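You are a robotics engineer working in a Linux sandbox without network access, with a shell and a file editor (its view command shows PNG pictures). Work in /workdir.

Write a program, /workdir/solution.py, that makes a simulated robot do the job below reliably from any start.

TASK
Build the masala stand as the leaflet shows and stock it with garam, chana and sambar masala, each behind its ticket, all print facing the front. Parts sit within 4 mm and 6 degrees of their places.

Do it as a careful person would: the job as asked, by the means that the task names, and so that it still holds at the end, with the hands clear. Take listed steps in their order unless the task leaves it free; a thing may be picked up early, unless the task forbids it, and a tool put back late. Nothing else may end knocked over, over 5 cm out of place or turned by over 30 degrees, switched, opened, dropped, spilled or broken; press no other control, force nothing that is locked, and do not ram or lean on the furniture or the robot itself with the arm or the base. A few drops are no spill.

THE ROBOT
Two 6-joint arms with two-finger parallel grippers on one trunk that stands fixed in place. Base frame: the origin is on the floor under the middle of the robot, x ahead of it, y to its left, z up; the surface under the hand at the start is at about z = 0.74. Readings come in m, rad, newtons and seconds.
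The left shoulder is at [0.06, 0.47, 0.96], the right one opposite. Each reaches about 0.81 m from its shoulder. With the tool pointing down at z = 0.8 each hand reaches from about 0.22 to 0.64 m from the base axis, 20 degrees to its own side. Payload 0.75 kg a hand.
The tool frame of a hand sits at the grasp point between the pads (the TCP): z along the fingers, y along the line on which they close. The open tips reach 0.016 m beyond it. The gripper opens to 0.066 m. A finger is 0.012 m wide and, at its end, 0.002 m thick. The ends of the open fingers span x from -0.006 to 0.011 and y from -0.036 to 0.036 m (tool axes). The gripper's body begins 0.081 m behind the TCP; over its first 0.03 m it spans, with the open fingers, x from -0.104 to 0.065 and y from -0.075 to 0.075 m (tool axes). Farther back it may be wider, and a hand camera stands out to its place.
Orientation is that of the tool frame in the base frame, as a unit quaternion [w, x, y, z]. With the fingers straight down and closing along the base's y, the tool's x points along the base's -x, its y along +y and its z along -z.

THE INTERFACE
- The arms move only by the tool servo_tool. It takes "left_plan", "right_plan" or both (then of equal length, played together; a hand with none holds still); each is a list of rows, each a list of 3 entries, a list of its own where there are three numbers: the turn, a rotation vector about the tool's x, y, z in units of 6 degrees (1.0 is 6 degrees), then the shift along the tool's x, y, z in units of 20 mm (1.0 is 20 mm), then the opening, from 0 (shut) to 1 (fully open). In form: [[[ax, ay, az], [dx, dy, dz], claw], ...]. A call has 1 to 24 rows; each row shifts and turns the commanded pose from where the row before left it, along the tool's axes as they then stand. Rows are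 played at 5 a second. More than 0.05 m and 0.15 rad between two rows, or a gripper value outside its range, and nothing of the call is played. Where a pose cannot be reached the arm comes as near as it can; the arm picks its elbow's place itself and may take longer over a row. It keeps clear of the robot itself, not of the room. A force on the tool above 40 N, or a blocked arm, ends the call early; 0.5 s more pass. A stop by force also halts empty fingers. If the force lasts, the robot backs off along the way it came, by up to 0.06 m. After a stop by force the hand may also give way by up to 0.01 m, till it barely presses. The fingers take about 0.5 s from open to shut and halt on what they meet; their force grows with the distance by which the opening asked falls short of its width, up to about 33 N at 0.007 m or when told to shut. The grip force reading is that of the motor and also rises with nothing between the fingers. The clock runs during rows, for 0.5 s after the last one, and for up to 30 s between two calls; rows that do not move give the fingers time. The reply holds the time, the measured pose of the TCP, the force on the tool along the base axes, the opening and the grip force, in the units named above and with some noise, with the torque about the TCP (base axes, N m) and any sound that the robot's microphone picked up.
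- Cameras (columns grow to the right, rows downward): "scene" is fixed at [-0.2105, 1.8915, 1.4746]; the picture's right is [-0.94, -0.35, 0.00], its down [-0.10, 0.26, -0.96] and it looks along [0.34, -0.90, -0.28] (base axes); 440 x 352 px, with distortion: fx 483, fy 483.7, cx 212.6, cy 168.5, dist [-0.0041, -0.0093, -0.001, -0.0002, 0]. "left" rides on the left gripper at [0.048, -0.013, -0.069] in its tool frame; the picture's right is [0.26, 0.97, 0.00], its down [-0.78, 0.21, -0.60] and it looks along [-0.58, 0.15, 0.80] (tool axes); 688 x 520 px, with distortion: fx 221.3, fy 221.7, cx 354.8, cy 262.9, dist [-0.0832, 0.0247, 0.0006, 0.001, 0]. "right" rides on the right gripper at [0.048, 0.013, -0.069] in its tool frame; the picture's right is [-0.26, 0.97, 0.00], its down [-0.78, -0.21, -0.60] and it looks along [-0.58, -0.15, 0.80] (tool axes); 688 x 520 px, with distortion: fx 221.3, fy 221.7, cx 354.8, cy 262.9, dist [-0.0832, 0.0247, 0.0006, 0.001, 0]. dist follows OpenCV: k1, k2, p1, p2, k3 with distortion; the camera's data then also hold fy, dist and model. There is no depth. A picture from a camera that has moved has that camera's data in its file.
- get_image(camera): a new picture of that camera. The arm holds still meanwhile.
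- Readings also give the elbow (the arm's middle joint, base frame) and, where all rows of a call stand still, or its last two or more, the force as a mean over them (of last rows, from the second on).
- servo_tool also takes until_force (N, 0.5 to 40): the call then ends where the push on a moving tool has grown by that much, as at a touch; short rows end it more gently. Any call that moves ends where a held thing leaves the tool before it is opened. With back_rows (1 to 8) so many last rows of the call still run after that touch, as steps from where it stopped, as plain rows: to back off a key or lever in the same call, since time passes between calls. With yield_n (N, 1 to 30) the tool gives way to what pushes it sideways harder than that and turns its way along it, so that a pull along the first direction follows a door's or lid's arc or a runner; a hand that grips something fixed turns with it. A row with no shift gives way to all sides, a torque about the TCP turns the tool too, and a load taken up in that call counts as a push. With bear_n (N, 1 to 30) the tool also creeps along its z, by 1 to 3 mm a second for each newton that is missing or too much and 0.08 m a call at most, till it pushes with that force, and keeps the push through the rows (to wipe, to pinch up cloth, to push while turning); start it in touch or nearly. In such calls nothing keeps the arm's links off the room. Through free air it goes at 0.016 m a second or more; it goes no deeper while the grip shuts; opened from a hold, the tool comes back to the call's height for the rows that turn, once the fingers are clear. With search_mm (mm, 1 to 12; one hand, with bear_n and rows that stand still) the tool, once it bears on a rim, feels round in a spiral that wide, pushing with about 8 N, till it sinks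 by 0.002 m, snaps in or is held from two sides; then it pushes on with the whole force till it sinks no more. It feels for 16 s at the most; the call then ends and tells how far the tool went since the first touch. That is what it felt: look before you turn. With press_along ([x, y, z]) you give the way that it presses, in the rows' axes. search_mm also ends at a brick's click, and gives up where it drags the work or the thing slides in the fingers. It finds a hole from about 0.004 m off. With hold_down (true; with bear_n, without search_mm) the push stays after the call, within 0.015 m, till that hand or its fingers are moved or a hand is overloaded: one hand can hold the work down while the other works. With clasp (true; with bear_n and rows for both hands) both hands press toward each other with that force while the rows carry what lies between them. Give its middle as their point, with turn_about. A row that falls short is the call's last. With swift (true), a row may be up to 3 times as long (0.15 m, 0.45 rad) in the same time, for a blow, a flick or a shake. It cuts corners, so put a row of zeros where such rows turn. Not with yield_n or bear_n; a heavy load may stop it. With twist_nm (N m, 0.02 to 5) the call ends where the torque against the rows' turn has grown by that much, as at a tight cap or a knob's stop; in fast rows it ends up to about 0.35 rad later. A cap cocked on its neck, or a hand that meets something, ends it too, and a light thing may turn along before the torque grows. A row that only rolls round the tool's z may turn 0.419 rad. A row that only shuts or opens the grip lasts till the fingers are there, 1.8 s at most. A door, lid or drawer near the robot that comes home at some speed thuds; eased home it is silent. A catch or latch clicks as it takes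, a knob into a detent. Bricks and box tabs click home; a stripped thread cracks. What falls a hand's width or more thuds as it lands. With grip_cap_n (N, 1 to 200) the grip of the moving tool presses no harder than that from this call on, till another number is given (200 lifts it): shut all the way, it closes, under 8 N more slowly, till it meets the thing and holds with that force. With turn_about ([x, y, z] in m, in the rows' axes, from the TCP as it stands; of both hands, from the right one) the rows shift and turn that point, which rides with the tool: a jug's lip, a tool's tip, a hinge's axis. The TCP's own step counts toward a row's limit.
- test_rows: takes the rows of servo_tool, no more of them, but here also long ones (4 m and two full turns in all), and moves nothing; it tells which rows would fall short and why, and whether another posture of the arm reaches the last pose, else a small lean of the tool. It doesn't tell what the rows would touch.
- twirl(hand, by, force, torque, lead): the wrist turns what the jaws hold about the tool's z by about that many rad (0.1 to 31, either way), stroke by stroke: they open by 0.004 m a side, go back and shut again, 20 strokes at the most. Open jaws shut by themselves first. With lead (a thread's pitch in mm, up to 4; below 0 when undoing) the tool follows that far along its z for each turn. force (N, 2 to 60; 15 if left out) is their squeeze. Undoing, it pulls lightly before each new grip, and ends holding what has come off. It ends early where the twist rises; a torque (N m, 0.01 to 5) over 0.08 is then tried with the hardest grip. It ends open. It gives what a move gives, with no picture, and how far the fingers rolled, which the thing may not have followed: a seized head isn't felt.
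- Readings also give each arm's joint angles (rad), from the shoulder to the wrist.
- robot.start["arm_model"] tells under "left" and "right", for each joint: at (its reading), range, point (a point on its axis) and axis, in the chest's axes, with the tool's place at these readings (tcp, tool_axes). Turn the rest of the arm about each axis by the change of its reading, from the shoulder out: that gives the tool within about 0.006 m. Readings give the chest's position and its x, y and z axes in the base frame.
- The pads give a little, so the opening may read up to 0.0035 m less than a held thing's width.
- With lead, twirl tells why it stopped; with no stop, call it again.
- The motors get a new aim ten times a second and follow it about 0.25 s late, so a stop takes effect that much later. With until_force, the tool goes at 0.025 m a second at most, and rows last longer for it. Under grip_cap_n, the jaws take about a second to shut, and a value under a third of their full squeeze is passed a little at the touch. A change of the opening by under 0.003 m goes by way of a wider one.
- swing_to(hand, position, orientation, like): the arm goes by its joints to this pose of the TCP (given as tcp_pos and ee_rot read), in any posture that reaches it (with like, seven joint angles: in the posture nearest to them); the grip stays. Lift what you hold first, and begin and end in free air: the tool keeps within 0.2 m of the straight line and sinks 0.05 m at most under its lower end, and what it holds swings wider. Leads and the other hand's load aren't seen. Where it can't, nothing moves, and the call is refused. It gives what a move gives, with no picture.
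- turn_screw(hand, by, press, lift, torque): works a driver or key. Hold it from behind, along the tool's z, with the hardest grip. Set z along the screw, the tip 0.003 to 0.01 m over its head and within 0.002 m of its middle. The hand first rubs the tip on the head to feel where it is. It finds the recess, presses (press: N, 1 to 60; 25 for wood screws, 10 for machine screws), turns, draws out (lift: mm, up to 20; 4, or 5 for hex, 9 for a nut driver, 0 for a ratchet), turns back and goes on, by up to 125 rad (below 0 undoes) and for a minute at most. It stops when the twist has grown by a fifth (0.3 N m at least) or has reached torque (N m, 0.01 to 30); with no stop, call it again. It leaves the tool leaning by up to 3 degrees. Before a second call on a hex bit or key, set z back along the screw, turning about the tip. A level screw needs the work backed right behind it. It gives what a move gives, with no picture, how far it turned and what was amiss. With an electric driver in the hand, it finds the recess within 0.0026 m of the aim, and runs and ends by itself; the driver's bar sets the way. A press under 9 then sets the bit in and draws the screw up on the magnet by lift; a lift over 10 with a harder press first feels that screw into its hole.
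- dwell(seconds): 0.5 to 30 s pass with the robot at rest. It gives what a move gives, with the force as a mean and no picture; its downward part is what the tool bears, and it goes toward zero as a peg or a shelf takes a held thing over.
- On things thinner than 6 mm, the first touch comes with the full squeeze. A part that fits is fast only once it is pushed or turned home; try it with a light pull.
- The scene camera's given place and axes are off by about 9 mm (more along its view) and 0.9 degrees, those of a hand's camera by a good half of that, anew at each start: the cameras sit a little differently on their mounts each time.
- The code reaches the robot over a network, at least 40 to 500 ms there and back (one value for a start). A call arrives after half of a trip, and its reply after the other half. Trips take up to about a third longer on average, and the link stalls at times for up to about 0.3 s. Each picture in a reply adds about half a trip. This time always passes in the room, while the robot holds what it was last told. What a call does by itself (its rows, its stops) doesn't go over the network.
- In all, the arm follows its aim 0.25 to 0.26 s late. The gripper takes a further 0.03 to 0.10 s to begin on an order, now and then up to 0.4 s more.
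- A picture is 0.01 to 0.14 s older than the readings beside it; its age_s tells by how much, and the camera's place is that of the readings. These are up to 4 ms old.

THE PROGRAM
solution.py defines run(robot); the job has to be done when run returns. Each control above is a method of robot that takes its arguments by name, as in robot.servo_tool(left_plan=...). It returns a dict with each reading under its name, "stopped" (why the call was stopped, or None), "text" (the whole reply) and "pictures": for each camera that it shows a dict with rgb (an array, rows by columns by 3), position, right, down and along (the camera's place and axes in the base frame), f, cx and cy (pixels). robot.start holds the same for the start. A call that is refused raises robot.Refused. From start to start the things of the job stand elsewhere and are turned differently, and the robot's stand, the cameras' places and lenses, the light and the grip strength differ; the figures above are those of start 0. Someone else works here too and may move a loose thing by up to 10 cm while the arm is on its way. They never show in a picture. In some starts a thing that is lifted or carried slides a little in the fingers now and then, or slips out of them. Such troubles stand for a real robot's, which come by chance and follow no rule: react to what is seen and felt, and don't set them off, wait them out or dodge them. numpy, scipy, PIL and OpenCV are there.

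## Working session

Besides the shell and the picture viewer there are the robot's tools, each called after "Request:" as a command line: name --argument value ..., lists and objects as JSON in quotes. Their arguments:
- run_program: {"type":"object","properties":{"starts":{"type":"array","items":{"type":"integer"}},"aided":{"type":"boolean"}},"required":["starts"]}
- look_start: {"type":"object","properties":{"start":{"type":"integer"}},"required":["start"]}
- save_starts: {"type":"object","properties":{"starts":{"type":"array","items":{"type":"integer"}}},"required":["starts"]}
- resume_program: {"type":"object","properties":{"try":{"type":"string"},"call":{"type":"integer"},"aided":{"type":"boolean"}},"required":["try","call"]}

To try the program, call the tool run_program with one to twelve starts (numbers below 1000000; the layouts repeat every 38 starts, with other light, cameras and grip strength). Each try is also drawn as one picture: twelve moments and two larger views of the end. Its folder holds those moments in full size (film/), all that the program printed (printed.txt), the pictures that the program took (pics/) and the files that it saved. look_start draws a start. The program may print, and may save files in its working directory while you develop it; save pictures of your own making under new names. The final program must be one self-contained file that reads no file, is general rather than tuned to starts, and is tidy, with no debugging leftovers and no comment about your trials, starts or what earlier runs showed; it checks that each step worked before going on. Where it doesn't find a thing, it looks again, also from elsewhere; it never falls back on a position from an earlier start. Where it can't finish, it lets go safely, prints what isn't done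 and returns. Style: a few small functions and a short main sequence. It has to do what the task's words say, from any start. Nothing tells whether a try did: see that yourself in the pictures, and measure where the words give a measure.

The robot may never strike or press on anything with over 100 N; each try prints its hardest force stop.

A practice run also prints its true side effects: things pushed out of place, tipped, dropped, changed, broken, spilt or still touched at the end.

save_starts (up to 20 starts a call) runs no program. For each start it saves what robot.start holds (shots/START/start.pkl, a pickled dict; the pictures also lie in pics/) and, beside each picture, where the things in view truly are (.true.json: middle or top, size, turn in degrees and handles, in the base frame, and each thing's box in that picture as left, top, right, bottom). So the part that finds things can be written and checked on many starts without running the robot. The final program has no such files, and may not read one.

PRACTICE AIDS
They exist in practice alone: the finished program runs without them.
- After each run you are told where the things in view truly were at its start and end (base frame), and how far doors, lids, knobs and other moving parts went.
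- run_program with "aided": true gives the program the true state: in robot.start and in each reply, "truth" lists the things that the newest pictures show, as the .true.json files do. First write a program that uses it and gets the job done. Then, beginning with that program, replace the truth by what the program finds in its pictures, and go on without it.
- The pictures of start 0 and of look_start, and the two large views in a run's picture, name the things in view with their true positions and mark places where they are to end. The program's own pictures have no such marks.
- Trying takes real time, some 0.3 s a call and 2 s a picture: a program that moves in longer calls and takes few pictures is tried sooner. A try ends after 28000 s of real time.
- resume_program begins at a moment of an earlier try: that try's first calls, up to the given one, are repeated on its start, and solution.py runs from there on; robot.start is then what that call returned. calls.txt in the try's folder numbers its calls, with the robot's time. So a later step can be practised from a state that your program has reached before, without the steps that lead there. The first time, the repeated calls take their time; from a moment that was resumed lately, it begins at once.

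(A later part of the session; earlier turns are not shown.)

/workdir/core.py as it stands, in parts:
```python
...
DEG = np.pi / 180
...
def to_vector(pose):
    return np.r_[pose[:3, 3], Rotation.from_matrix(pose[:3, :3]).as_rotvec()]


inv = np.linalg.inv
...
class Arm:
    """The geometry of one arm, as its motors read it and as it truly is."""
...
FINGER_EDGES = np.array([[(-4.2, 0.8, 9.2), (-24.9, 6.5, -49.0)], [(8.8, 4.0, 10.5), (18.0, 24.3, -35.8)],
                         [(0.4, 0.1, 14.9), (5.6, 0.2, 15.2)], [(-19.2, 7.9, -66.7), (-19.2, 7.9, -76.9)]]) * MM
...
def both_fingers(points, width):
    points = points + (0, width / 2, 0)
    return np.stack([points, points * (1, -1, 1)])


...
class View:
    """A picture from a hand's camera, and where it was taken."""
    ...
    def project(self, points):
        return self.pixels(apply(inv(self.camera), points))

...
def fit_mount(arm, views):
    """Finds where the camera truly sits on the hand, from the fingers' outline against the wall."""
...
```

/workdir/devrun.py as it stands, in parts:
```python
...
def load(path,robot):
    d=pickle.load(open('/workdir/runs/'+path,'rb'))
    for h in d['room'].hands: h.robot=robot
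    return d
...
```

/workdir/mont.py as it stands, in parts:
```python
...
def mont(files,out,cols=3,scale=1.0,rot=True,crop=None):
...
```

```bash
cd /workdir; cat src/j_stand.py src/k_act.py
```

```text
# ---------------------------------------------------------------- the stand, and where it can be built

class Seat:
    """The place of one part on the base (mm), and how it goes in.

    It is brought from rise above, meets the stand at depth, is held back by lead till then and let go at drop."""

    def __init__(self, name, shape, x, y, z, depth, rise, yaw=0, lead=0, drop=0, bearer=None):
        self.name, self.shape, self.bearer, self.part = name, shape, bearer, None
        self.depth, self.rise, self.lead, self.drop = np.array([depth, rise, lead, drop]) * MM
        self.local = planar(x * MM, y * MM, yaw * DEG, z * MM)

    def nearest(self, base, pose):
        return max(self.poses(base), key=lambda own: own[:3, 0] @ pose[:3, 0])

    def goal(self, base, pose):
        """Where a part that is near this pose has to go, given how the part that bears it really sits."""
        if not self.bearer:
            return self.nearest(base, pose)
        return self.bearer.part.pose @ inv(self.bearer.nearest(base, self.bearer.part.pose)) @ self.nearest(base, pose)

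    def poses(self, base):
        """The poses that fill this seat equally well."""
        ways = {RAIL: 2, POST: 4}.get(self.shape, 1)
        return [base.pose @ self.local @ turn(2, 2 * np.pi * k / ways) for k in range(ways)]

    def stations(self, room, thing):
        return [Station(room, thing, pose, self.rise, self.drop) for pose in self.poses(room.base)]

    def wrists(self):
        """Where, seen from the base, a wrist may be that holds the part over this seat."""
        x, z, _ = PINCHES[self.shape][0]
        tilt = 20 if self.shape is RAIL else 38
        tools = [turn(2, quarter * np.pi / 2 * (self.shape is POST)) @ pinch(x, z, sign * tilt, 0) for sign in (1, -1) for quarter in (0, 1)]
        return (shift(z=self.rise) @ self.local @ np.array(tools) @ shift(z=-HAND))[:, :3, 3]


def leaflet_steps():
    """The seats of each step, in the leaflet's order."""
    rail = Seat("rail", RAIL, 0, -106, 16, 12, 35, drop=7)
    posts = [Seat("post", POST, x, 105, 30, 50, 68) for x in (-115, 115)]
    return [[Seat("divider", DIVIDER, x, 2, 12, 68, 85, yaw=90, lead=-3) for x in SLOTS],
            [rail],
            [Seat(name + " ticket", TICKET, x, -106, 24, 12, 30, bearer=rail) for name, x in LANES.items()],
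            *[[Seat(name, BOX, x, y, z, depth, depth + 14) for name, x in LANES.items()]
              for y, z, depth in ((-53.5, 22, 65), (4.5, 47, 62), (62, 72, 52))],
            posts,
            [Seat("sign", SIGN, 0, 105, 195, 20, 38)]]


def foresee(room, thing, place):
    """The room as it will be when the last part of this kind is due, with the base at this place; and the stations for that part."""
    seats = [seat for step in room.steps for seat in step]
    *earlier, last = seats[:max(k for k, seat in enumerate(seats) if seat.name == thing.name) + 1]
    earlier += [seat for step in room.steps if last in step for seat in step if seat is not last]
    later = copy.copy(room)
    later.base = Thing("base", BASE, planar(*place))
    later.things = [other for other in room.things if other.name not in [seat.name for seat in [last, *earlier]] and other is not room.base]
    later.things += [later.base] + [Thing(seat.name, seat.shape, seat.local, later.base) for seat in set(earlier)]
    return later, last.stations(later, thing)


def farthest(room, seat, places):
    """How far the nearer arm must stretch to fill a seat, with the base at each of these places (x, y, yaw)."""
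    wrists = seat.wrists()
    flat = (places[:, 0] + 1j * places[:, 1])[:, None] + np.exp(1j * places[:, 2:]) * (wrists[:, 0] + 1j * wrists[:, 1])
    return np.min([np.hypot(np.abs(flat - complex(*hand.shoulder[:2])), wrists[:, 2] + TABLE - hand.shoulder[2]) for hand in room.hands], (0, 2))


def stretch_at(room, places):
    return np.max([farthest(room, seat, np.atleast_2d(places)) for step in room.steps for seat in step], 0)


def place_of(pose):
    return np.r_[pose[:2, 3], yaw_of(pose)]


# Walls of the base that can be pinched: x, y and z of their tops, their thickness (mm), and the way they run.
WALLS = [(x, y, z, width, 0) for x in (-112, -70, -22, 22, 70, 112) for y, z, width in ((-83, 30, 14), (-24.5, 55, 13), (33.5, 80, 13))]
WALLS += [(x, 103, 80, 38, 0) for x in (-85, -22, 22, 85)]
WALLS += [(x, y, z, 18.6, 90) for x in (-150.7, 150.7) for y, z in ((-58, 30), (2, 55), (62, 80))]
MOVABLE = {"sign": 0.003, "rail": 0.003, **dict.fromkeys(LANES, 0.012)}
EASY_REACH = 0.555


def dragged(place, grip, moves, steps=12):
    """The places that the base passes through as its grip point is drawn along each of the moves."""
    point, yaw = complex(*place[:2]) + np.exp(1j * place[2]) * grip, np.full(len(moves), place[2])
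    places = []
    for k in range(1, steps + 1):
        yaw = yaw + (np.conj(np.exp(1j * yaw) * grip) * moves / steps).imag / (0.2 ** 2 + abs(grip) ** 2)
        middle = point + moves * k / steps - np.exp(1j * yaw) * grip
        places.append(np.c_[middle.real, middle.imag, yaw])
    return np.array(places)


def base_gap(places, thing):
    """How near the base comes to a thing on the table, at each of these places."""
    low, high = thing.shape.low, thing.shape.high
    xs, ys = (np.linspace(low[k], high[k], int((high[k] - low[k]) / 0.02) + 2) for k in (0, 1))
    outline = apply(thing.pose, [(x, y, 0) for x in xs for y in ys if x in xs[[0, -1]] or y in ys[[0, -1]]])
    local = np.complex64(outline[:, 0] + 1j * outline[:, 1] - (places[..., :1] + 1j * places[..., 1:2])) * np.exp(-1j * places[..., 2:])
    return np.maximum(np.abs(local.real) - BASE.high[0], np.abs(local.imag) - BASE.high[1]).min(-1)


def rate_pulls(room, wall):
    """Rates straight pulls at one wall: for each, the stretch that is left plus its drawbacks, and the base's way."""
    here = place_of(room.base.pose)
    moves = np.array([complex(x, y) for x in np.arange(-0.33, 0.01, 0.01) for y in np.arange(-0.1, 0.101, 0.01)])
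    slant = np.abs(np.cos(np.angle(moves) - here[2] - wall[4] * DEG))
    ways = dragged(here, complex(*wall[:2]) * MM, moves)
    stretch = stretch_at(room, ways[-1])
    front = ways[-1, :, 0] - np.abs(np.c_[np.cos(ways[-1, :, 2]), np.sin(ways[-1, :, 2])]) @ BASE.high[:2]
    overhang = (room.table.pose[0, 3] + TABLE_TOP.low[0] - front).clip(0)
    costs = np.maximum(stretch, EASY_REACH) + 0.05 * stretch + 0.01 * np.abs(moves) + 0.25 * overhang + 0.002 * slant
    keep = (overhang < 0.025) & (front > 0.235) & (stretch < stretch_at(room, here) - 0.006) & ((slant < 0.7) | (wall[3] > 30))
    ways, costs = ways[:, keep], costs[keep]
    for thing in room.things:
        now = base_gap(here, thing)
        if thing is not room.base and not thing.carrier and now < 0.2:
            gaps = base_gap(ways, thing).min(0)
            crowding = np.where(gaps < min(0.006, now - 0.002), np.inf, 0.4 * (min(0.025, now) - gaps).clip(0))
            costs += np.minimum(crowding, MOVABLE.get(thing.name, np.inf))
    return costs, ways


def wall_grasps(wall):
    x, y, z, _, yaw = wall
    seat = planar(x * MM, y * MM, yaw * DEG, z * MM)
    return np.array([seat @ pinch(0, abs(tilt) / 14 - 2, tilt, flip) for tilt in (-38, -28, -15, 0, 15, 28, 38) for flip in (0, 1)])


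def choose_pull(room):
    """The pull that best brings the base within reach: hand, wall, grasp, the base's way and what is in that way; or None."""
    options = []
    for wall in WALLS:
        costs, ways = rate_pulls(room, wall)
        grasps = wall_grasps(wall)
        for k in np.argsort(costs)[:min(40, np.isfinite(costs).sum())]:
            poses = np.array([room.base.pose, shift(z=0.05) @ room.base.pose, planar(*ways[5, k]), planar(*ways[-1, k])])
            for hand in room.hands:
                strain = hand.strain(poses[:, None] @ grasps).max(0)
                options += [(costs[k] + 0.002 * strain[j], hand, wall, grasps[j], ways[:, k]) for j in np.flatnonzero(np.isfinite(strain))]
    for _, hand, wall, grasp, way in sorted(options, key=lambda option: option[0])[:300]:
        loose = [thing for thing in room.loose() if base_gap(way, thing).min() < min(0.008, base_gap(place_of(room.base.pose), thing) - 0.002)]
        around = room.obstacles(hand, [room.base, *loose], alone=True)
        shape = hand_shape(2 * round(wall[3] / 2) + 20)
        if Obstacles([room.base]).clear([(shape, shift(z=0.004) @ room.base.pose @ grasp)], 0.0001) and \
                around.clear([(shape, pose @ grasp) for pose in [room.base.pose] + [planar(*place) for place in way]], 0.008):
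            return hand, wall, grasp, way, loose


def free_spots(room, thing, zones):
    """Spots on the table where a part fits, off the zones and no two alike; and how much room it has at each."""
    low, high = thing.shape.low, thing.shape.high
    spots = np.array([planar(x, y, yaw * DEG) for x in np.arange(0.24, 0.7, 0.02) for y in np.arange(-0.8, 0.8, 0.015) for yaw in range(0, 180, 15)])
    outline = np.array([(x, y, 0, 1) for x in np.linspace(low[0], high[0], int(high[0] / 0.015) + 2) for y in (low[1], high[1])]).T
    points = np.swapaxes(spots @ outline, 1, 2)
    gaps = 0.01 + (TABLE_TOP.high[:2] - np.abs(points @ inv(room.table.pose).T)[..., :2]).min((1, 2))
    for shape, pose in [(other.shape, other.pose) for other in room.things if other is not thing and not other.carrier] + zones:
        local = (points @ inv(pose).T)[..., :2]
        gaps = np.minimum(gaps, np.maximum(local - shape.high[:2], shape.low[:2] - local).max(2).min(1))
        spots, points, gaps = (values[gaps > 0.015] for values in (spots, points, gaps))
    merits, kept = gaps.clip(0, 0.06) - 0.02 * np.abs(spots[:, 0, 3] - 0.42), []
    while len(kept) < 200 and np.isfinite(merits).any():
        kept.append(best := merits.argmax())
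        merits[(np.linalg.norm(spots[:, :2, 3] - spots[best, :2, 3], axis=1) < 0.04) & (np.abs(spots[:, :2, 0] @ spots[best, :2, 0]) > 0.9)] = -np.inf
    return np.r_[spots[kept], spots[kept] @ turn(2, np.pi)], np.tile(gaps[kept].clip(0, 0.06), 2)


def parking(room, thing, zones, place):
    """Stations on the table at which a part can wait until it is due, the base being at this place by then."""
    spots, gaps = free_spots(room, thing, zones + [(BASE, planar(*place) @ shift(y=-0.06))])
    (later, goals), here = foresee(room, thing, place), Station(room, thing, thing.pose)
    grasps = grasps_on(thing.shape)[0][grasps_on(thing.shape)[1] < 0.8]
    there, onward = [], []
    for hand in room.hands:
        strain = hand.strain(spots[:, None] @ grasps)
        there.append((strain + here.strain(hand, grasps)).min(1))
        onward.append(np.minimum(strain + np.min([goal.strain(hand, grasps) for goal in goals], 0), strain + 5).min(1))
    costs = np.min(there, 0).clip(0, 6) + np.min(onward, 0) - 80 * gaps
    stations = []
    for k in np.argsort(costs)[:40]:
        cost = plan(later, Thing(thing.name, thing.shape, spots[k]), goals).cost
        stations.append(Station(room, thing, spots[k], cost=min(cost, 30) - 80 * gaps[k]))
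        if sum(station.cost < 10 for station in stations) == 12:
            break
    if not stations:
        raise Trouble(f"there is no room to stand the {thing.name} aside")
    return stations


# ---------------------------------------------------------------- watching

ADRIFT = spread(2.5, 2.5, 0.5, 0.5)
IN_GRIP = np.r_[0.003, 0.0005, 0.003, np.array([0.7, 3, 0.7]) * DEG]
IN_RACK = spread(0.5, 0.1, 0.7, 0.5)
COARSE = (8, 6, 4, 3, 2, 1.5)


def align(room, views, spreads, landmarks):
    """Fits the cameras and the named things to the pictures, while the landmarks stay put."""
    if landmarks is None:
        landmarks = [thing for thing in room.things if thing.carrier not in room.hands and thing.shape is not LEAFLET
                     and any(np.linalg.norm(thing.pose[:3, 3] - view.camera[:3, 3]) < 0.6 for view in views)]
    hits = adjust(views, dict.fromkeys(landmarks, FIXED) | spreads, room.scene(), COARSE, ADRIFT)
    for view in views:
        view.drift, view.slack = view.camera @ inv(view.arm.camera_pose(view.q)), np.zeros(6)
    return hits


def second_guess(room, thing, views, freedom, span):
    """Keeps the pose of a thing unless a wider search finds one that fits clearly better; returns how well it fits."""
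    others = scan(thing, views, room.scene(), span, span / 8, np.arange(-24, 25, 3) * DEG, 5)[:2]
    return best_fit(thing, views, room.scene(), [(thing.pose, FIXED, 0.16 / (1 + len(views)) + 0.03)] + [(pose, freedom, 0) for pose in others])


def observe(room, hands, spreads=None, landmarks=None):
    """Takes a picture with each hand, and fits the hands, their loads and the named things to them."""
    views = [hand.look() for hand in hands]
    loads = [hand.held for hand in hands if hand.held]
    hits = align(room, views, dict.fromkeys(loads, IN_GRIP) | (spreads or {}), landmarks)
    note("observe", views=views, room=room, hits=hits)
    for thing in loads:
        before = thing.local
        fit = second_guess(room, thing, views, IN_GRIP, 0.016)
        note("slid", before=before, thing=thing, fit=fit)
    return hits


def leeway(thing):
    """What may have shifted about a part that rests somewhere."""
    if not thing.carrier:
        return {thing: ON_TABLE}
    return {thing: IN_RACK} | leeway(thing.carrier)


def check_place(room, hands, thing):
    """Looks whether a resting part, or what it rests in, is still where it was."""
    lowest, before = [*leeway(thing)][-1], thing.pose
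    observe(room, hands, leeway(thing))
    fit = second_guess(room, lowest, [hand.view for hand in hands], ON_TABLE, 0.024)
    note(f"place {thing.name} {fit:.2f}", error=to_vector(inv(before) @ thing.pose))
    if fit < 0.42:
        raise Trouble(f"the {lowest.name} is not where it was", lowest)
    if np.linalg.norm(thing.pose[:3, 3] - before[:3, 3]) > 0.008:
        raise Trouble(f"the {lowest.name} has shifted")


def find_again(room, thing):
    """Looks from above for a thing that has been moved."""
    views = [view for hand in room.hands if not hand.held for view in views_of(room, hand, thing.pose[:3, 3])]
    align(room, views, {}, [other for other in room.things if not other.rides(thing) and other.carrier not in room.hands and other.shape is not LEAFLET])
    before = thing.pose
    found = relocate(thing, views, room.things)
    note(f"relocated {thing.name} {found}", error=to_vector(inv(before) @ thing.pose), views_all=views)
    if not found:
        raise Trouble(f"the {thing.name} is not to be seen", thing)
    if thing.shape in PRINTS:
        read_print(room, thing, views)


def send_witness(room, hand, lowest):
    """Sends the other hand to where its camera sees the held part go down to this pose."""
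    thing, other = hand.held, room.other(hand)
    low = Thing(thing.name, thing.shape, shift(z=0.01) @ lowest)
    later = [Thing("hand", *solid) for solid in hand.solids(hand.solve(low.pose @ inv(thing.local)), hand.width)]
    scene = [each for each in room.things if each is not thing] + later
    around = Obstacles(room.fixtures + room.things + later + hand.body())
    score, q = vantage(other, low, scene, around, lambda *sight: min(clearness(*sight), 2.5))
    note(f"witness {score:.2f}")
    if q is not other.q:
        room.travel(other, q)


# ---------------------------------------------------------------- handling parts

HAND_ROOM = Shape(brick(170, 170, 1))


def firmest(thing):
    """The hardest that a part may be squeezed, by one hand or by both together."""
    return 26 if thing.shape is BOX else FULL_SQUEEZE


def take(hand, thing, squeeze):
    """Shuts the fingers on a part, which they bring into their middle."""
    hand.grip(0, squeeze)
    if abs(hand.width + 0.001 - thickness(thing.shape)) > 0.003:
        raise Trouble(f"the fingers did not close on the {thing.name} (opening {hand.width / MM:.0f} mm)", thing)
    local = inv(hand.pose) @ thing.pose
    if thing.shape is POST and abs(local[1, 0]) > abs(local[1, 1]):
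        local = local @ turn(2, np.pi / 2)
    normal = local[:3, 1] * np.sign(local[1, 1])
    straight = PAD @ from_vector(np.r_[0, 0, 0, Rotation.align_vectors([(0, 1, 0)], [normal])[0].as_rotvec()]) @ inv(PAD) @ local
    if thing.carrier is None or isinstance(thing.carrier, Thing):
        thing.rested = thing.carrier, thing.local
    thing.carrier, thing.local, hand.held = hand, shift(y=-straight[1, 3]) @ straight, thing


def climb(room, hand, tool, load, least):
    """How far above this tool pose the hand gets its load clear of what is around, as far as it can reach up."""
    around = room.obstacles(hand, [load[0]], alone=True)
    rise = least
    while rise < 0.16 and not around.clear([(load[0].shape, shift(z=rise) @ tool @ load[1])], 0.025) \
            and np.isfinite(hand.strain(shift(z=rise + 0.01) @ tool, 0.5)):
        rise += 0.01
    return rise


def reach_for(room, hand, thing, grasp, opening):
    """Brings the open fingers around a resting part."""
    hand.grip(opening)
    room.travel(hand, hand.solve(thing.pose @ grasp @ BACK_OFF))
    check_place(room, [hand], thing)
    for back in (0.03, 0.022, 0):
        hand.glide(thing.pose @ grasp @ shift(z=-back), 0.008)
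    check_place(room, [hand], thing)
    if np.linalg.norm((inv(thing.pose @ grasp) @ hand.pose)[:3, 3]) > 0.002:
        hand.glide(thing.pose @ grasp)
    note("at grasp", error=to_vector(inv(thing.pose @ grasp) @ hand.pose))


def pick(room, hand, thing, station, grasp):
    reach_for(room, hand, thing, grasp, station.access(hand, grasp).opening)
    take(hand, thing, firmest(thing))
    hand.glide(shift(z=climb(room, hand, hand.pose, (thing, thing.local), station.rise)) @ hand.pose)


def swing(room, box, hand, grasp, way):
    """Pinches one end of a box lightly, and slides it round on the table."""
    reach_for(room, hand, box, grasp, FULL_WIDTH)
    hand.grip(0, 10)
    note("hooked", error=to_vector(inv(box.pose @ grasp) @ hand.pose))
    hand.follow(hand.solve(inv(hand.drift) @ box.pose @ way[1:] @ grasp), free=False)
    note("swung", error=to_vector(inv(box.pose @ way[-1] @ grasp) @ hand.pose))
    box.local = box.pose @ way[-1]
    hand.grip(FULL_WIDTH)
    hand.glide(hand.pose @ BACK_OFF)
    find_again(room, box)


def carry(room, hand, station):
    thing = hand.held
    tool = station.pose @ inv(thing.local)
    room.travel(hand, hand.solve(shift(z=climb(room, hand, tool, (thing, thing.local), station.rise)) @ tool))


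def let_go(room, hand, opening, carrier):
    thing = hand.held
    thing.put(thing.pose, carrier)
    hand.held = None
    hand.grip(opening)
    hand.glide(hand.pose @ BACK_OFF)


def set_down(room, hand, station):
    """Stands the held part on the table."""
    thing = hand.held
    opening = station.access(hand, inv(thing.local), least=0.001).opening
    carry(room, hand, station)
    observe(room, [hand])
    hand.glide(shift(z=0.015) @ station.pose @ inv(thing.local))
    hand.glide(shift(z=-0.004) @ station.pose @ inv(thing.local), 0.005, free=False)
    note("down", error=to_vector(inv(station.pose) @ thing.pose))
    let_go(room, hand, opening, None)
    thing.local = planar(*place_of(thing.pose))
    observe(room, [hand], leeway(thing))
    note("set", error=to_vector(inv(station.pose) @ thing.pose))


def hand_over(room, giver, grasp):
    """Passes the held part to the other hand, which takes it in this grasp."""
    thing, taker = giver.held, room.other(giver)
    pose = meeting(room, thing, {giver: inv(thing.local), taker: grasp})
    room.travel(giver, giver.solve(pose @ inv(thing.local)))
    observe(room, [giver])
    taker.grip(thickness(thing.shape) + 0.024)
    room.travel(taker, taker.solve(thing.pose @ grasp @ BACK_OFF))
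    for last in (BACK_OFF, np.eye(4), np.eye(4)):
        taker.glide(thing.pose @ grasp @ last)
        observe(room, [taker], landmarks=[thing])
        note("meet", error=to_vector(inv(thing.pose @ grasp @ last) @ taker.pose))
    giver.grip(0, firmest(thing) / 2)
    take(taker, thing, firmest(thing) / 2)
    giver.held = None
    giver.grip(thickness(thing.shape) + 0.024)
    taker.grip(0, firmest(thing))
    giver.glide(giver.pose @ BACK_OFF)


def bring(room, things, stations, loose=()):
    """Gets one of these parts into a hand that can set it on one of its stations, moving loose parts if need be; returns hand and station."""
    for _ in range(12):
        held = [thing for thing in things if thing.carrier in room.hands]
        best = cheapest(plan(room, thing, stations(thing), () if held else loose) for thing in held or things)
        note(f"plan {best.cost:.1f} " + best.thing.name + " " + "".join(hand.name[0] for hand, _ in best.chain) + "".join(" !" + thing.name for thing in best.blockers), chain=best.chain)
        if not best.chain and not held:
            best = cheapest([best] + [plan_swing(room, thing, loose) for thing in things if thing.shape is BOX and not thing.carrier])
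        if best.blockers:
            zones = [(HAND_ROOM, planar(*apply(tool, (0, 0, -back))[:2], 0)) for tool in best.tools for back in (0, 0.12, 0.24)]
            persist(room, park, best.blockers[0], zones)
        elif isinstance(best, Swing):
            swing(room, best.thing, best.hand, best.grasp, best.way)
        elif best.source:
            pick(room, best.chain[0][0], best.thing, best.source, best.chain[0][1])
        elif len(best.chain) > 1:
            hand_over(room, best.chain[0][0], best.chain[1][1])
        elif best.chain:
            return best.chain[0][0], best.target
        elif held and loose:
            park(room, held[0])
        else:
            break
    raise Trouble(f"no way is found to bring the {things[0].name}")


def park(room, thing, zones=(), loose=(), place=None):
    """Stands a part aside, off the zones, till it is due on the base at this place."""
    place = place_of(room.base.pose) if place is None else place
    set_down(room, *bring(room, [thing], lambda _: parking(room, thing, list(zones), place), loose))


def pull(room, hand, wall, grasp, way):
    """Pinches a wall of the base and slides the base along the way, for as long as the grip holds and nothing is in the way."""
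    base, opening, lag = room.base, wall[3] * MM + 0.02, np.zeros(3)
    hand.grip(opening)
    room.travel(hand, hand.solve(shift(z=0.05) @ base.pose @ grasp))
    check_place(room, [hand], base)
    hand.glide(shift(z=0.012) @ base.pose @ grasp)
    check_place(room, [hand], base)
    hand.glide(shift(z=-0.004) @ base.pose @ grasp, 0.004, free=False)
    hand.grip(0)
    for last, place in zip([place_of(base.pose), *way], [*way, way[-1]]):
        goal, start, before = planar(*place) @ grasp, hand.pose, base.pose
        places = np.array([place_of(before), place_of(planar(*place) @ inv(planar(*last)) @ before)])
        gaps = [base_gap(places, thing) for thing in room.things if thing is not base and not thing.carrier]
        if any(then < min(0, now - 0.001) for now, then in gaps):
            note("in the way")
            break
        stopped = hand.glide(shift(*lag) @ shift(z=-0.003) @ goal, 0.006, free=False)
        base.local = planar(*place_of(hand.pose @ inv(start) @ before))
        observe(room, [hand], leeway(base))
        second_guess(room, base, [hand.view], ON_TABLE, 0.024)
        lag = (lag + 0.5 * (goal - base.pose @ grasp)[:3, 3] * (1, 1, 0)).clip(-0.025, 0.025)
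        note("pulled", error=to_vector(inv(planar(*place)) @ base.pose))
        if stopped or hand.width < 0.006 or np.linalg.norm((hand.pose - base.pose @ grasp)[:2, 3]) > 0.015:
            break
    hand.glide(hand.pose, free=False)
    hand.grip(opening)
    hand.glide(shift(z=0.05) @ hand.pose)
    find_again(room, base)
```

```bash
cd /workdir; cat src/l_seat.py src/m_job.py src/y_dev.py
```

```text
# ---------------------------------------------------------------- seating parts

def sweep(hand, goal, top, bottom, size):
    """Lowers the held part from one height over its goal to another, swaying it so that it finds its way in."""
    phase = np.arange(1, 23) / 22 * 2 * np.pi
    sways = size * np.c_[0.8 * np.sin(phase), np.sin(3 * phase)]
    poses = [goal @ shift(x, y, z) @ inv(hand.held.local) for (x, y), z in zip(sways, np.interp(phase, (0, 1, 5), (top, top, bottom)))]
    hand.follow(hand.solve(inv(hand.drift) @ np.array(poses)), free=False)


def lower(room, hand, seat):
    """Lowers the held part into its seat in short steps, looking and swaying it where it catches."""
    thing, base = hand.held, room.base
    goal = lambda height: seat.goal(base, thing.pose) @ shift(x=seat.lead * (height > seat.depth - 0.008))
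    error = lambda height=0: (inv(goal(height)) @ thing.pose)[:3, 3]
    look = lambda: observe(room, room.hands, {seat.bearer.part: spread(0.5, 0, 0, 0.2)} if seat.bearer else {}, base.group(room.things))
    for height in (seat.depth + 0.013, seat.depth + 0.007):
        hand.glide(goal(height) @ shift(z=height) @ inv(thing.local), 0.004)
    look()
    note("hover", error=to_vector(inv(goal(0)) @ thing.pose))
    stuck, bias = 0, 0.5 * error(height) * (1, 1, 0)
    while stuck < 5:
        height = error()[2]
        if height < max(seat.drop + 0.002, 0.0045 * (stuck > 0)):
            return
        target = max(height - (0.007 if stuck else 0.009), seat.drop - 0.001 if seat.drop else -0.003)
        if stuck:
            sweep(hand, goal(height) @ shift(*-bias), height + 0.001, target, 0.002 + 0.0005 * stuck)
        else:
            hand.glide(goal(height) @ shift(*-bias) @ shift(z=target) @ inv(thing.local), 0.003, free=False)
        note("sweep" if stuck else "down", error=to_vector(inv(goal(0)) @ thing.pose), bias=bias)
        stuck = stuck + 1 if error()[2] > height - 0.003 else 0
        if stuck:
            look()
            note("stuck", error=to_vector(inv(goal(0)) @ thing.pose))
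        miss = error(height) - (0, 0, target)
        bias = (bias + 0.5 * (miss - miss.clip(-0.001, 0.001)) * (1, 1, not stuck)).clip(-0.006, 0.006)
    hand.glide(shift(z=seat.rise + 0.005 - height) @ hand.pose)
    raise Trouble(f"the {thing.name} does not go in")


def check_seated(room, seat, thing):
    """Looks where a part that was let go has come to rest."""
    observe(room, room.hands, landmarks=[other for other in room.base.group(room.things) if other is not thing])
    goal = seat.goal(room.base, thing.pose)
    loose = spread(3, 3, 3, 3)
    trials = [(goal, spread(1.5, 0, 0, 1), 0.1), (goal, loose, 0), (thing.pose, loose, 0)]
    fit = best_fit(thing, [hand.view for hand in room.hands], room.scene(), trials)
    middle = shift(z=thing.shape.high[2] / 2)
    error = to_vector(inv(goal @ middle) @ thing.pose @ middle)
    note(f"left {fit:.2f}", error=error)
    if fit < 0.4 or np.linalg.norm(error[:3]) > 0.0038 or np.linalg.norm(error[3:]) > 5.5 * DEG:
        raise Trouble(f"the {thing.name} does not sit in its place")


def fill(room, seat):
    """Brings a part to its seat and sets it in."""
    taken = [other.part for step in room.steps for other in step]
    spare = [thing for thing in room.named(seat.name) if thing not in taken]
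    hand, station = bring(room, [thing for thing in spare if thing.carrier is room.base] or spare, lambda thing: seat.stations(room, thing), room.loose())
    thing, opening = hand.held, station.access(hand, inv(hand.held.local), least=0.001).opening
    carry(room, hand, station)
    send_witness(room, hand, station.pose)
    check_place(room, room.hands, room.base)
    note("above", error=to_vector(inv(seat.goal(room.base, thing.pose)) @ thing.pose))
    lower(room, hand, seat)
    let_go(room, hand, opening, room.base)
    check_seated(room, seat, thing)
    seat.part = thing


# ---------------------------------------------------------------- the job

def recover(room, thing):
    """Draws empty hands back from what they are near, and looks for a thing that has gone astray."""
    for hand in room.hands:
        if not hand.held and not room.obstacles(hand).clear(hand.solids(hand.q, hand.width), 0.02):
            hand.grip(min(max(hand.opening, hand.width + 0.02), FULL_WIDTH))
            hand.glide(hand.pose @ BACK_OFF)
    if thing and thing.carrier not in room.hands:
        if not thing.carrier and thing.pose[2, 3] > TABLE + 0.001:
            thing.carrier, thing.local = thing.rested
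        find_again(room, [*leeway(thing)][-1])


def persist(room, step, *arguments):
    """Does a step, and starts it over after a fresh look when something goes wrong."""
    trouble = None
    for _ in range(5):
        try:
            if trouble:
                recover(room, trouble.thing)
            return step(room, *arguments)
        except Trouble as newest:
            note("TROUBLE " + str(newest))
            trouble = newest
    raise trouble


def place_base(room):
    """Draws the base to where the arms reach all its seats, clearing its way first."""
    for _ in range(6):
        choice = stretch_at(room, place_of(room.base.pose)) > EASY_REACH + 0.015 and choose_pull(room)
        note(f"stretch {stretch_at(room, place_of(room.base.pose))[0]:.3f}")
        if not choice:
            return
        hand, wall, grasp, way, loose = choice
        note(f"pull {hand.name} {wall} to {way[-1].round(3).tolist()} {stretch_at(room, way[-1])[0]:.3f} {[thing.name for thing in loose]}")
        for thing in loose:
            persist(room, park, thing, [(BASE, planar(*place)) for place in way[::-3]], (), way[-1])
        pull(room, hand, wall, grasp, way)


def gather(room):
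    """Stands nearer those boxes that could not be fetched past the stocked stand."""
    for box in room.named(*LANES):
        later, goals = foresee(room, box, place_of(room.base.pose))
        if not plan(later, box, goals).chain and not plan_swing(later, box).hand:
            note("gather")
            persist(room, park, box, (), room.loose())


def build(room):
    for step in room.steps:
        for seat in sorted(step, key=lambda seat: -farthest(room, seat, place_of(room.base.pose)[None])[0]):
            if not seat.part:
                note("seat", seat=seat)
                persist(room, fill, seat)


def withdraw(room):
    """Sets down what the hands still hold, and takes them clear."""
    for hand in sorted(room.hands, key=lambda hand: not hand.held):
        try:
            if hand.held:
                persist(room, park, hand.held)
            persist(room, Room.rest, hand)
        except (Trouble, hand.robot.Refused) as trouble:
            print(f"The {hand.name} hand is not clear: {trouble}.")


def run(robot):
    room = Room(robot)
    note("start", room=room)
    try:
        for step in (survey, place_base, gather, build):
            persist(room, step)
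    except (Trouble, robot.Refused) as trouble:
        missing = [seat.name for step in room.steps for seat in step if not seat.part]
        print(f"Stopped because {trouble}. Not in place: {', '.join(missing)}.")
    withdraw(room)
def note(*words, **more):
    NOTE(*words, **more)


def NOTE(*words, **more):
    pass
```

```bash
cd /workdir; for s in 40 51 39 68; do echo "=== $s"; grep -E "TROUBLE|!!|====|stretch|pull |Trace|DONE|slid|reloc|left |hooked|swung|plan|set |in the way" runs/029_start$s/printed.txt | cut -c1-150; done
```

```text
=== 40
 66 stretch 0.686
 66 pull left (22, -24.5, 55, 13, 0) to [0.416, 0.184, -1.679] 0.556 ['sign', 'rail', 'chana']
 66 plan -2.1 sign l (0,54,0,camdn)
 79 plan -2.2 sign l (-1,53,0,camup)
 88 set 4.1 0.9 0.0 | -0.0 0.0 0.0 
 88 plan 6.8 rail r (0,16,28,camup)
 93 TROUBLE the rail is not where it was || 
121 relocated rail True 39.6 -47.4 0.0 | -0.0 0.0 12.3 
121 plan 8.7 rail r (-20,16,45,camup)
132 plan 5.6 rail r (-21,12,45,camup)
141 set 0.7 -4.2 0.0 | -0.0 -0.0 -0.1 
141 plan -2.4 chana l (-22,95,10,camdn)
151 plan -3.2 chana l (-23,94,10,camdn)
159 set 0.4 -1.4 -0.0 | 0.0 -0.0 -0.1 
219 relocated base True 3.3 -5.1 0.0 | 0.0 0.0 0.9 
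219 stretch 0.557
==== BOX chana [0.776, 0.207, -1.451]
219 plan inf chana 
230 hooked 2.9 -1.1 1.0 | 0.2 0.4 -0.2 l:w43.4 F4,-0,-0
231 swung -3.8 10.1 21.2 | 16.8 0.6 5.3 l:w43.1 F8,-3,-4
255 relocated chana True 20.9 17.3 -0.0 | -0.0 -0.0 3.2 
255 plan -1.1 chana l (-22,95,52,camdn)
264 plan -3.7 chana l (-20,94,52,camdn)
271 set 0.7 -2.8 -0.0 | 0.0 -0.0 -0.1 
==== BOX chana [0.506, 0.523, -1.686]
271 plan -2.1 chana l (0,95,10,camup)
281 plan -2.6 chana l (-0,93,10,camup)
289 set 0.6 -0.5 -0.0 | -0.0 0.0 0.0 
==== HANDOVER garam [0.603, -0.371, -0.526]
289 plan 3.1 garam rl (-22,95,60,camup) (22,95,20,camdn)
299 plan 2.2 garam rl (-22,95,60,camup) (22,95,20,camdn)
317 plan -2.9 garam l (18,91,20,camdn)
328 set 1.4 0.2 -0.0 | 0.0 0.0 0.3 
DONE
=== 51
 65 stretch 0.675
 65 pull left (-22, -83, 30, 14, 0) to [0.369, 0.036, -1.5] 0.555 ['sign', 'rail']
 65 plan -0.3 sign l (0,54,0,camdn)
 78 plan -0.5 sign l (-0,53,0,camdn)
 86 set 2.5 -3.0 0.0 | 0.0 -0.0 0.1 
 86 plan -1.3 rail r (0,16,20,camdn)
 96 plan -2.1 rail r (1,16,20,camdn)
105 set 5.9 0.6 0.0 | -0.0 0.0 -0.0 
168 relocated base True -2.0 -3.8 -0.0 | 0.0 0.0 0.5 
168 stretch 0.548
==== BOX chana [0.458, 0.382, -1.43]
168 plan -2.9 chana l (-22,95,0,camup)
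178 plan -3.6 chana l (-22,95,0,camdn)
186 set 1.1 0.9 0.0 | -0.0 0.0 0.2 
==== BOX chana [0.69, 0.06, -1.431]
186 plan inf chana 
196 hooked -1.8 0.3 -0.1 | 0.0 0.2 0.2 l:w38.4 F7,-3,-2
197 swung -1.1 1.6 -1.1 | -0.1 0.1 -0.2 l:w37.8 F6,-6,-2
226 relocated chana True 6.3 14.0 -0.0 | -0.0 -0.0 21.8 
226 plan -1.7 chana l (-22,95,45,camdn)
236 plan -3.7 chana l (-21,95,45,camdn)
243 set 2.5 -0.1 -0.0 | -0.0 -0.0 1.5 
==== BOX chana [0.299, 0.323, 2.258]
243 plan -2.0 chana l (0,95,0,camup)
253 plan -2.2 chana l (1,93,0,camup)
260 set -1.4 -2.1 -0.0 | -0.0 -0.0 0.1 
==== HANDOVER garam [0.435, -0.476, 0.553]
260 plan 4.1 garam rl (-22,95,45,camup) (22,95,20,camdn)
271 plan 3.1 garam rl (-22,94,45,camup) (22,95,20,camdn)
288 plan -2.3 garam l (21,89,19,camdn)
298 set 1.2 0.6 -0.0 | -0.0 0.0 -0.6 
DONE
=== 39
 66 stretch 0.720
 66 pull left (-22, -83, 30, 14, 0) to [0.414, 0.048, -1.436] 0.574 ['sign', 'rail']
 66 plan -1.5 sign l (0,54,10,camdn)
 79 plan -2.2 sign l (0,52,10,camdn)
 87 set 2.9 -1.0 -0.0 | 0.0 -0.0 -0.0 
 87 plan -2.4 rail r (0,16,20,camdn)
 97 plan -3.4 rail r (0,15,20,camdn)
106 set 1.5 2.8 0.0 | -0.0 0.0 0.3 
110 TROUBLE the base is not where it was || 
136 relocated base True -3.0 30.5 0.0 | 0.0 0.0 0.1 
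136 stretch 0.743
136 pull left (-22, -83, 30, 14, 0) to [0.414, 0.038, -1.399] 0.573 []
201 relocated base True -1.6 -0.9 0.0 | 0.0 0.0 -0.2 
201 stretch 0.582
201 pull right (150.7, 62, 80, 18.6, 90) to [0.415, 0.025, -1.367] 0.575 []
265 relocated base True 0.6 -0.8 0.0 | 0.0 0.0 0.0 
265 stretch 0.579
265 pull right (150.7, -58, 30, 18.6, 90) to [0.412, 0.036, -1.381] 0.572 []
329 relocated base True 0.3 1.2 0.0 | -0.0 0.0 -0.3 
329 stretch 0.577
329 pull right (150.7, -58, 30, 18.6, 90) to [0.394, 0.061, -1.518] 0.566 []
393 relocated base True 0.6 0.5 0.0 | -0.0 0.0 -0.2 
393 stretch 0.576
393 pull left (-112, -83, 30, 14, 0) to [0.393, 0.061, -1.539] 0.567 []
456 relocated base True 0.0 -1.8 0.0 | 0.0 0.0 -0.5 
456 stretch 0.565
==== BOX garam [0.486, 0.298, -1.353]
456 plan 0.1 garam l (0,102,20,camup)
466 plan -2.8 garam l (-1,101,20,camup)
475 set 4.2 -1.9 -0.0 | 0.0 0.0 -0.1 
==== BOX chana [0.511, 0.416, -1.588]
475 plan 2.4 chana l (0,95,0,camup)
486 plan -2.7 chana l (-0,95,0,camdn)
490 slid chana 0.79 -0.4 0.5 -6.9 | -0.4 -0.4 -0.2
495 set -1.1 -0.2 0.0 | -0.0 -0.0 0.1 
==== HANDOVER garam [0.367, -0.465, 0.729]
495 plan 4.3 garam rl (-22,95,28,camdn) (22,95,35,camup)
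505 plan 3.4 garam rl (-22,95,28,camdn) (22,95,35,camup)
522 plan -2.1 garam l (21,92,35,camup)
533 set 0.7 -2.0 0.0 | 0.0 0.0 -0.3 
DONE
=== 68
 66 stretch 0.692
 66 pull right (22, -24.5, 55, 13, 0) to [0.379, -0.048, -1.684] 0.552 ['sign', 'rail']
 66 plan -2.1 sign r (0,54,10,camdn)
 75 plan -2.6 sign r (-1,55,10,camdn)
 84 set -13.1 -1.7 -0.0 | -0.0 0.0 -0.4 
 84 plan -3.1 rail l (0,16,0,camup)
 95 plan -3.6 rail l (-5,19,1,camdn)
103 set -0.3 -0.0 -0.0 | -0.0 0.0 -0.3 
169 relocated base True -2.7 -1.2 0.0 | 0.0 0.0 -0.0 
169 stretch 0.553
==== BOX garam [0.441, 0.197, -1.662]
169 plan 0.3 garam l (0,102,0,camdn)
179 plan -1.5 garam l (-1,100,0,camup)
187 set 0.4 -1.0 -0.0 | 0.0 0.0 -0.3 
==== HANDOVER garam [0.345, -0.461, -3.123]
187 plan 5.4 garam rl (-22,95,35,camup) (22,95,28,camdn)
197 plan 4.7 garam rl (-21,96,35,camup) (22,95,28,camdn)
214 plan -0.9 garam l (21,101,28,camdn)
225 set 2.0 0.6 -0.0 | 0.0 0.0 -0.1 
DONE
```

```bash
cd /workdir; ls runs/029_start58 runs/029_start58/pics | head -40; ls runs/029_start74 | head -30; head -5 runs/029_start58/calls.txt | cut -c1-200
```

```text
runs/029_start58:
calls.pkl
calls.txt
film
film.png
pics
printed.txt
solution.py

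runs/029_start58/pics:
000_left.json
000_left.png
000_right.json
000_right.png
000_scene.json
000_scene.png
004_right.json
004_right.png
006_right.json
006_right.png
012_left.json
012_left.png
014_left.json
014_left.png
018_left.json
018_left.png
020_left.json
020_left.png
024_left.json
024_left.png
026_left.json
026_left.png
030_right.json
030_right.png
032_right.json
032_right.png
037_left.json
037_left.png
039_left.json
039_left.png
calls.pkl
calls.txt
film
film.png
k66.pkl
o001r.jpg
o002r.jpg
pics
printed.txt
r0105_0.jpg
r0105_1.jpg
r0105_2.jpg
r0105_3.jpg
r0105_4.jpg
r0105_5.jpg
r0105_6.jpg
r0105_7.jpg
r0105_8.jpg
r0105_9.jpg
r0132_0.jpg
r0132_1.jpg
r0132_2.jpg
r0132_3.jpg
r0132_4.jpg
r0132_5.jpg
r0132_6.jpg
r0132_7.jpg
r0132_8.jpg
r0132_9.jpg
r0159_0.jpg
1 4.0 s servo_tool
2 5.2 s servo_tool
3 5.2 s get_image
4 6.6 s servo_tool
5 6.7 s get_image
```

```bash
cd /workdir; cat mont.py; P=runs/029_start58/pics; python mont.py 2 0.8 $P/004_right.png $P/006_right.png $P/012_left.png $P/014_left.png
```

```text
import sys,glob
from PIL import Image,ImageDraw
def mont(files,out,cols=3,scale=1.0,rot=True,crop=None):
    ims=[]
    for f in files:
        im=Image.open(f).convert('RGB') if isinstance(f,str) else Image.fromarray(f)
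        if rot: im=im.rotate(180)
        if crop: im=im.crop(crop)
        im=im.resize((int(im.width*scale),int(im.height*scale)),Image.LANCZOS)
        if isinstance(f,str): ImageDraw.Draw(im).text((3,3),f.split('/')[-1],fill=(0,255,255))
        ims.append(im)
    w,h=max(i.width for i in ims),max(i.height for i in ims);W=Image.new('RGB',(w*min(cols,len(ims)),h*((len(ims)+cols-1)//cols)))
    for i,im in enumerate(ims): W.paste(im,(i%cols*w,i//cols*h))
    W.save(out)
if __name__=='__main__':
    mont(sys.argv[3:],'v/a.png',int(sys.argv[1]),float(sys.argv[2]))
```

View /workdir/v/a.png

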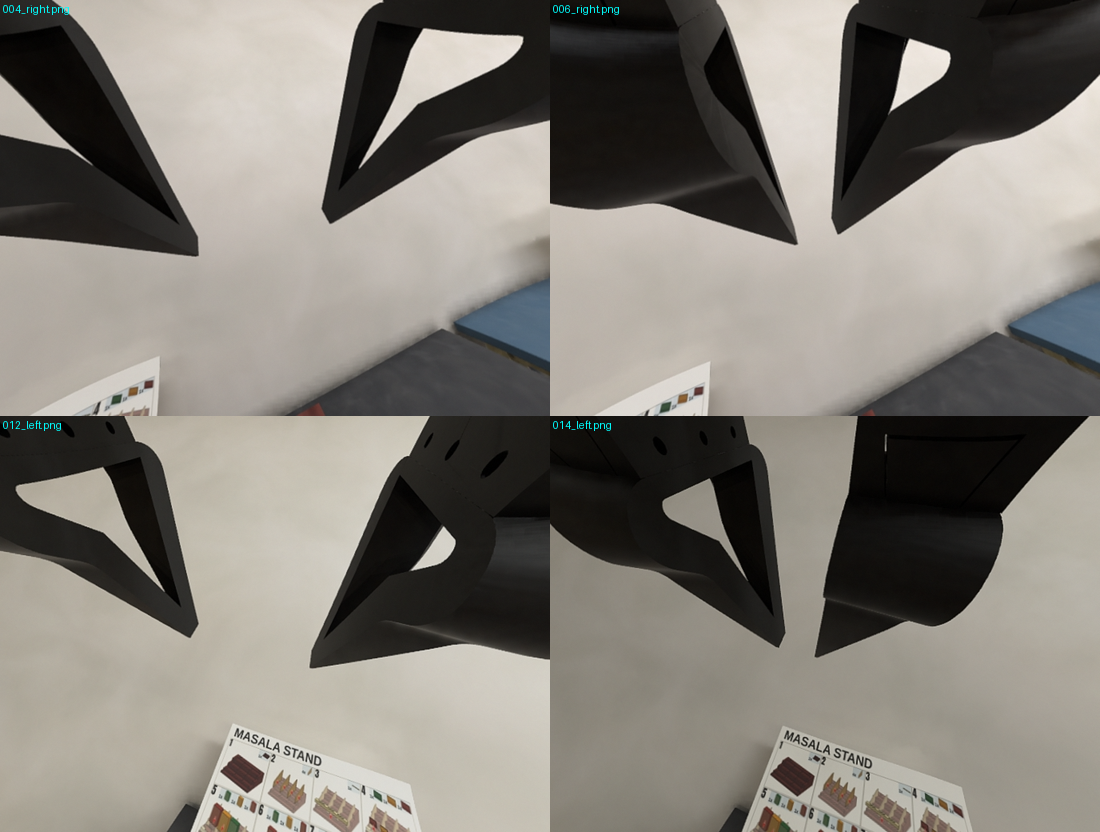

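```bash
cd /workdir; cat > t33.py <<'E'
import sys,json,glob; sys.path.insert(0,'/workdir')
from core import *
from PIL import Image
import mont
def pic(p):
    d=json.load(open(p+'.json'));d['rgb']=np.array(Image.open(p+'.png').convert('RGB'));return d
def draw(view,mount):
    im=view.rgb.copy();view.camera=mount
    for seg in both_fingers(FINGER_EDGES.reshape(-1,3),view.width).reshape(-1,2,3):
        for p in view.project(np.linspace(seg[0],seg[1],25)): cv2.circle(im,tuple(p.round().astype(int).tolist()),1,(255,0,0),-1)
    return im
if __name__=='__main__':
    P='runs/029_start58/pics/'
    print(json.load(open(P+'012_left.json')))
    arm=Arm('left',1);ims=[]
    for a,b in(('012','014'),('018','020'),('024','026')):
        views=[View(arm,pic(P+a+'_left'),.066),View(arm,pic(P+b+'_left'),.02)]
        m,f=fit_mount(arm,views);print(f,(m[:3,3]-arm.given_mount[:3,3])*1e3,to_vector(inv(arm.given_mount)@m)[3:]/DEG)
        ims+=[draw(v,m) for v in views]
    mont.mont(ims[:2],'v/a.png',2,1)
E
OMP_NUM_THREADS=1 python t33.py
```

```text
{'position': [0.4661, 0.2892, 1.186], 'right': [-0.1132, 0.962, -0.2487], 'down': [-0.2063, 0.2222, 0.953], 'along': [0.9719, 0.1592, 0.1733], 'f': 221.3, 'cx': 354.8, 'cy': 262.9, 'fy': 221.7, 'dist': [-0.0832, 0.0247, 0.0006, 0.001, 0], 'model': 'radial', 'age_s': 0.03}
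0.6458333333333334 [-1.21366326 -8.11169988  0.56708801] [-0.19930282 -0.02143303 -0.03363951]
0.6527777777777778 [-1.20258915 -8.07366144  0.54770666] [-0.19952509 -0.04861156 -0.03412359]
0.6458333333333334 [-1.20910929 -8.10648506  0.55651129] [-0.20296771 -0.02984062 -0.03686894]
```

View /workdir/v/a.png

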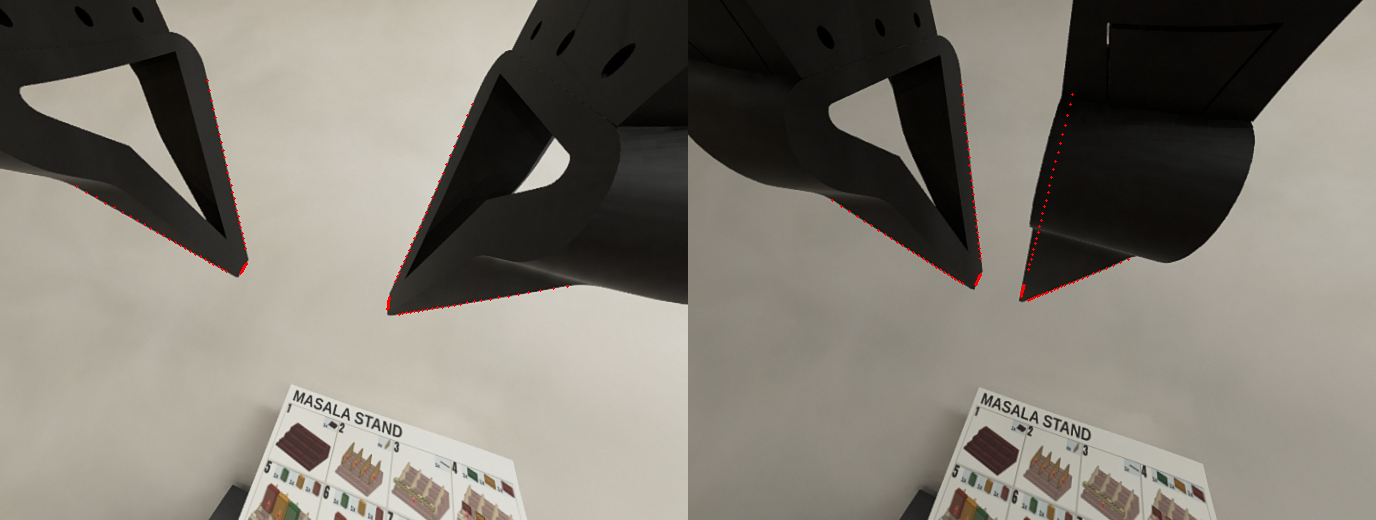

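```bash
cd /workdir; python - <<'E'
import pickle,numpy as np
L=pickle.load(open('runs/029_start74/calls.pkl','rb'))
for i in range(72,80):
    n,k,r=L[i];print(i,n,{a:(len(b) if isinstance(b,list) else b) for a,b in k.items()},r.get('stopped'),r['right_tcp_pos'],r['right_grip_width'],r['right_grasp_force'],r['right_wrist_force'],r['time_s'])
    print('   ',[l for l in r['text'].split('\n') if 'sound' in l or 'left the' in l])
    for t in r.get('truth') or []:
        if 'sign' in t['name'] or 'rail' in t['name'] or 'header' in t['name']: print('    ',t['name'],t['centre'],t['yaw'],t['tilt'],t['foot_top_z'])
for t in L[104][2].get('truth') or []: print(t)
E
ls runs/029_start74/pics | sed -n 60,80p; python mont.py 2 0.8 runs/029_start74/o002r.jpg runs/029_start74/r0105_0.jpg runs/029_start74/r0105_6.jpg runs/029_start74/r0105_8.jpg
```

```text
72 servo_tool {'right_plan': 5} None [0.4027, -0.1549, 0.8034] 0.0481 0.1 [0.3, 1.7, 1.5] 178.2
    []
     header post [0.677, -0.548, 0.838] -91.0 0 [0.746, 0.931]
     header post [0.727, -0.549, 0.838] -91.0 0 [0.746, 0.931]
     header sign [0.396, -0.15, 0.775] -91.0 0 [0.74, 0.81]
     ticket rail [0.335, -0.133, 0.75] -93.0 0 [0.74, 0.76]
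083_right.png
085_right.json
085_right.png
089_right.json
089_right.png
094_right.json
094_right.png
106_left.json
106_left.png
108_left.json
108_left.png
110_left.json
110_left.png
114_left.json
114_left.png
116_left.json
116_left.png
122_right.json
122_right.png
125_right.json
125_right.pngTraceback (most recent call last):
  File "<stdin>", line 4, in <module>
KeyError: 'right_tcp_pos'
```

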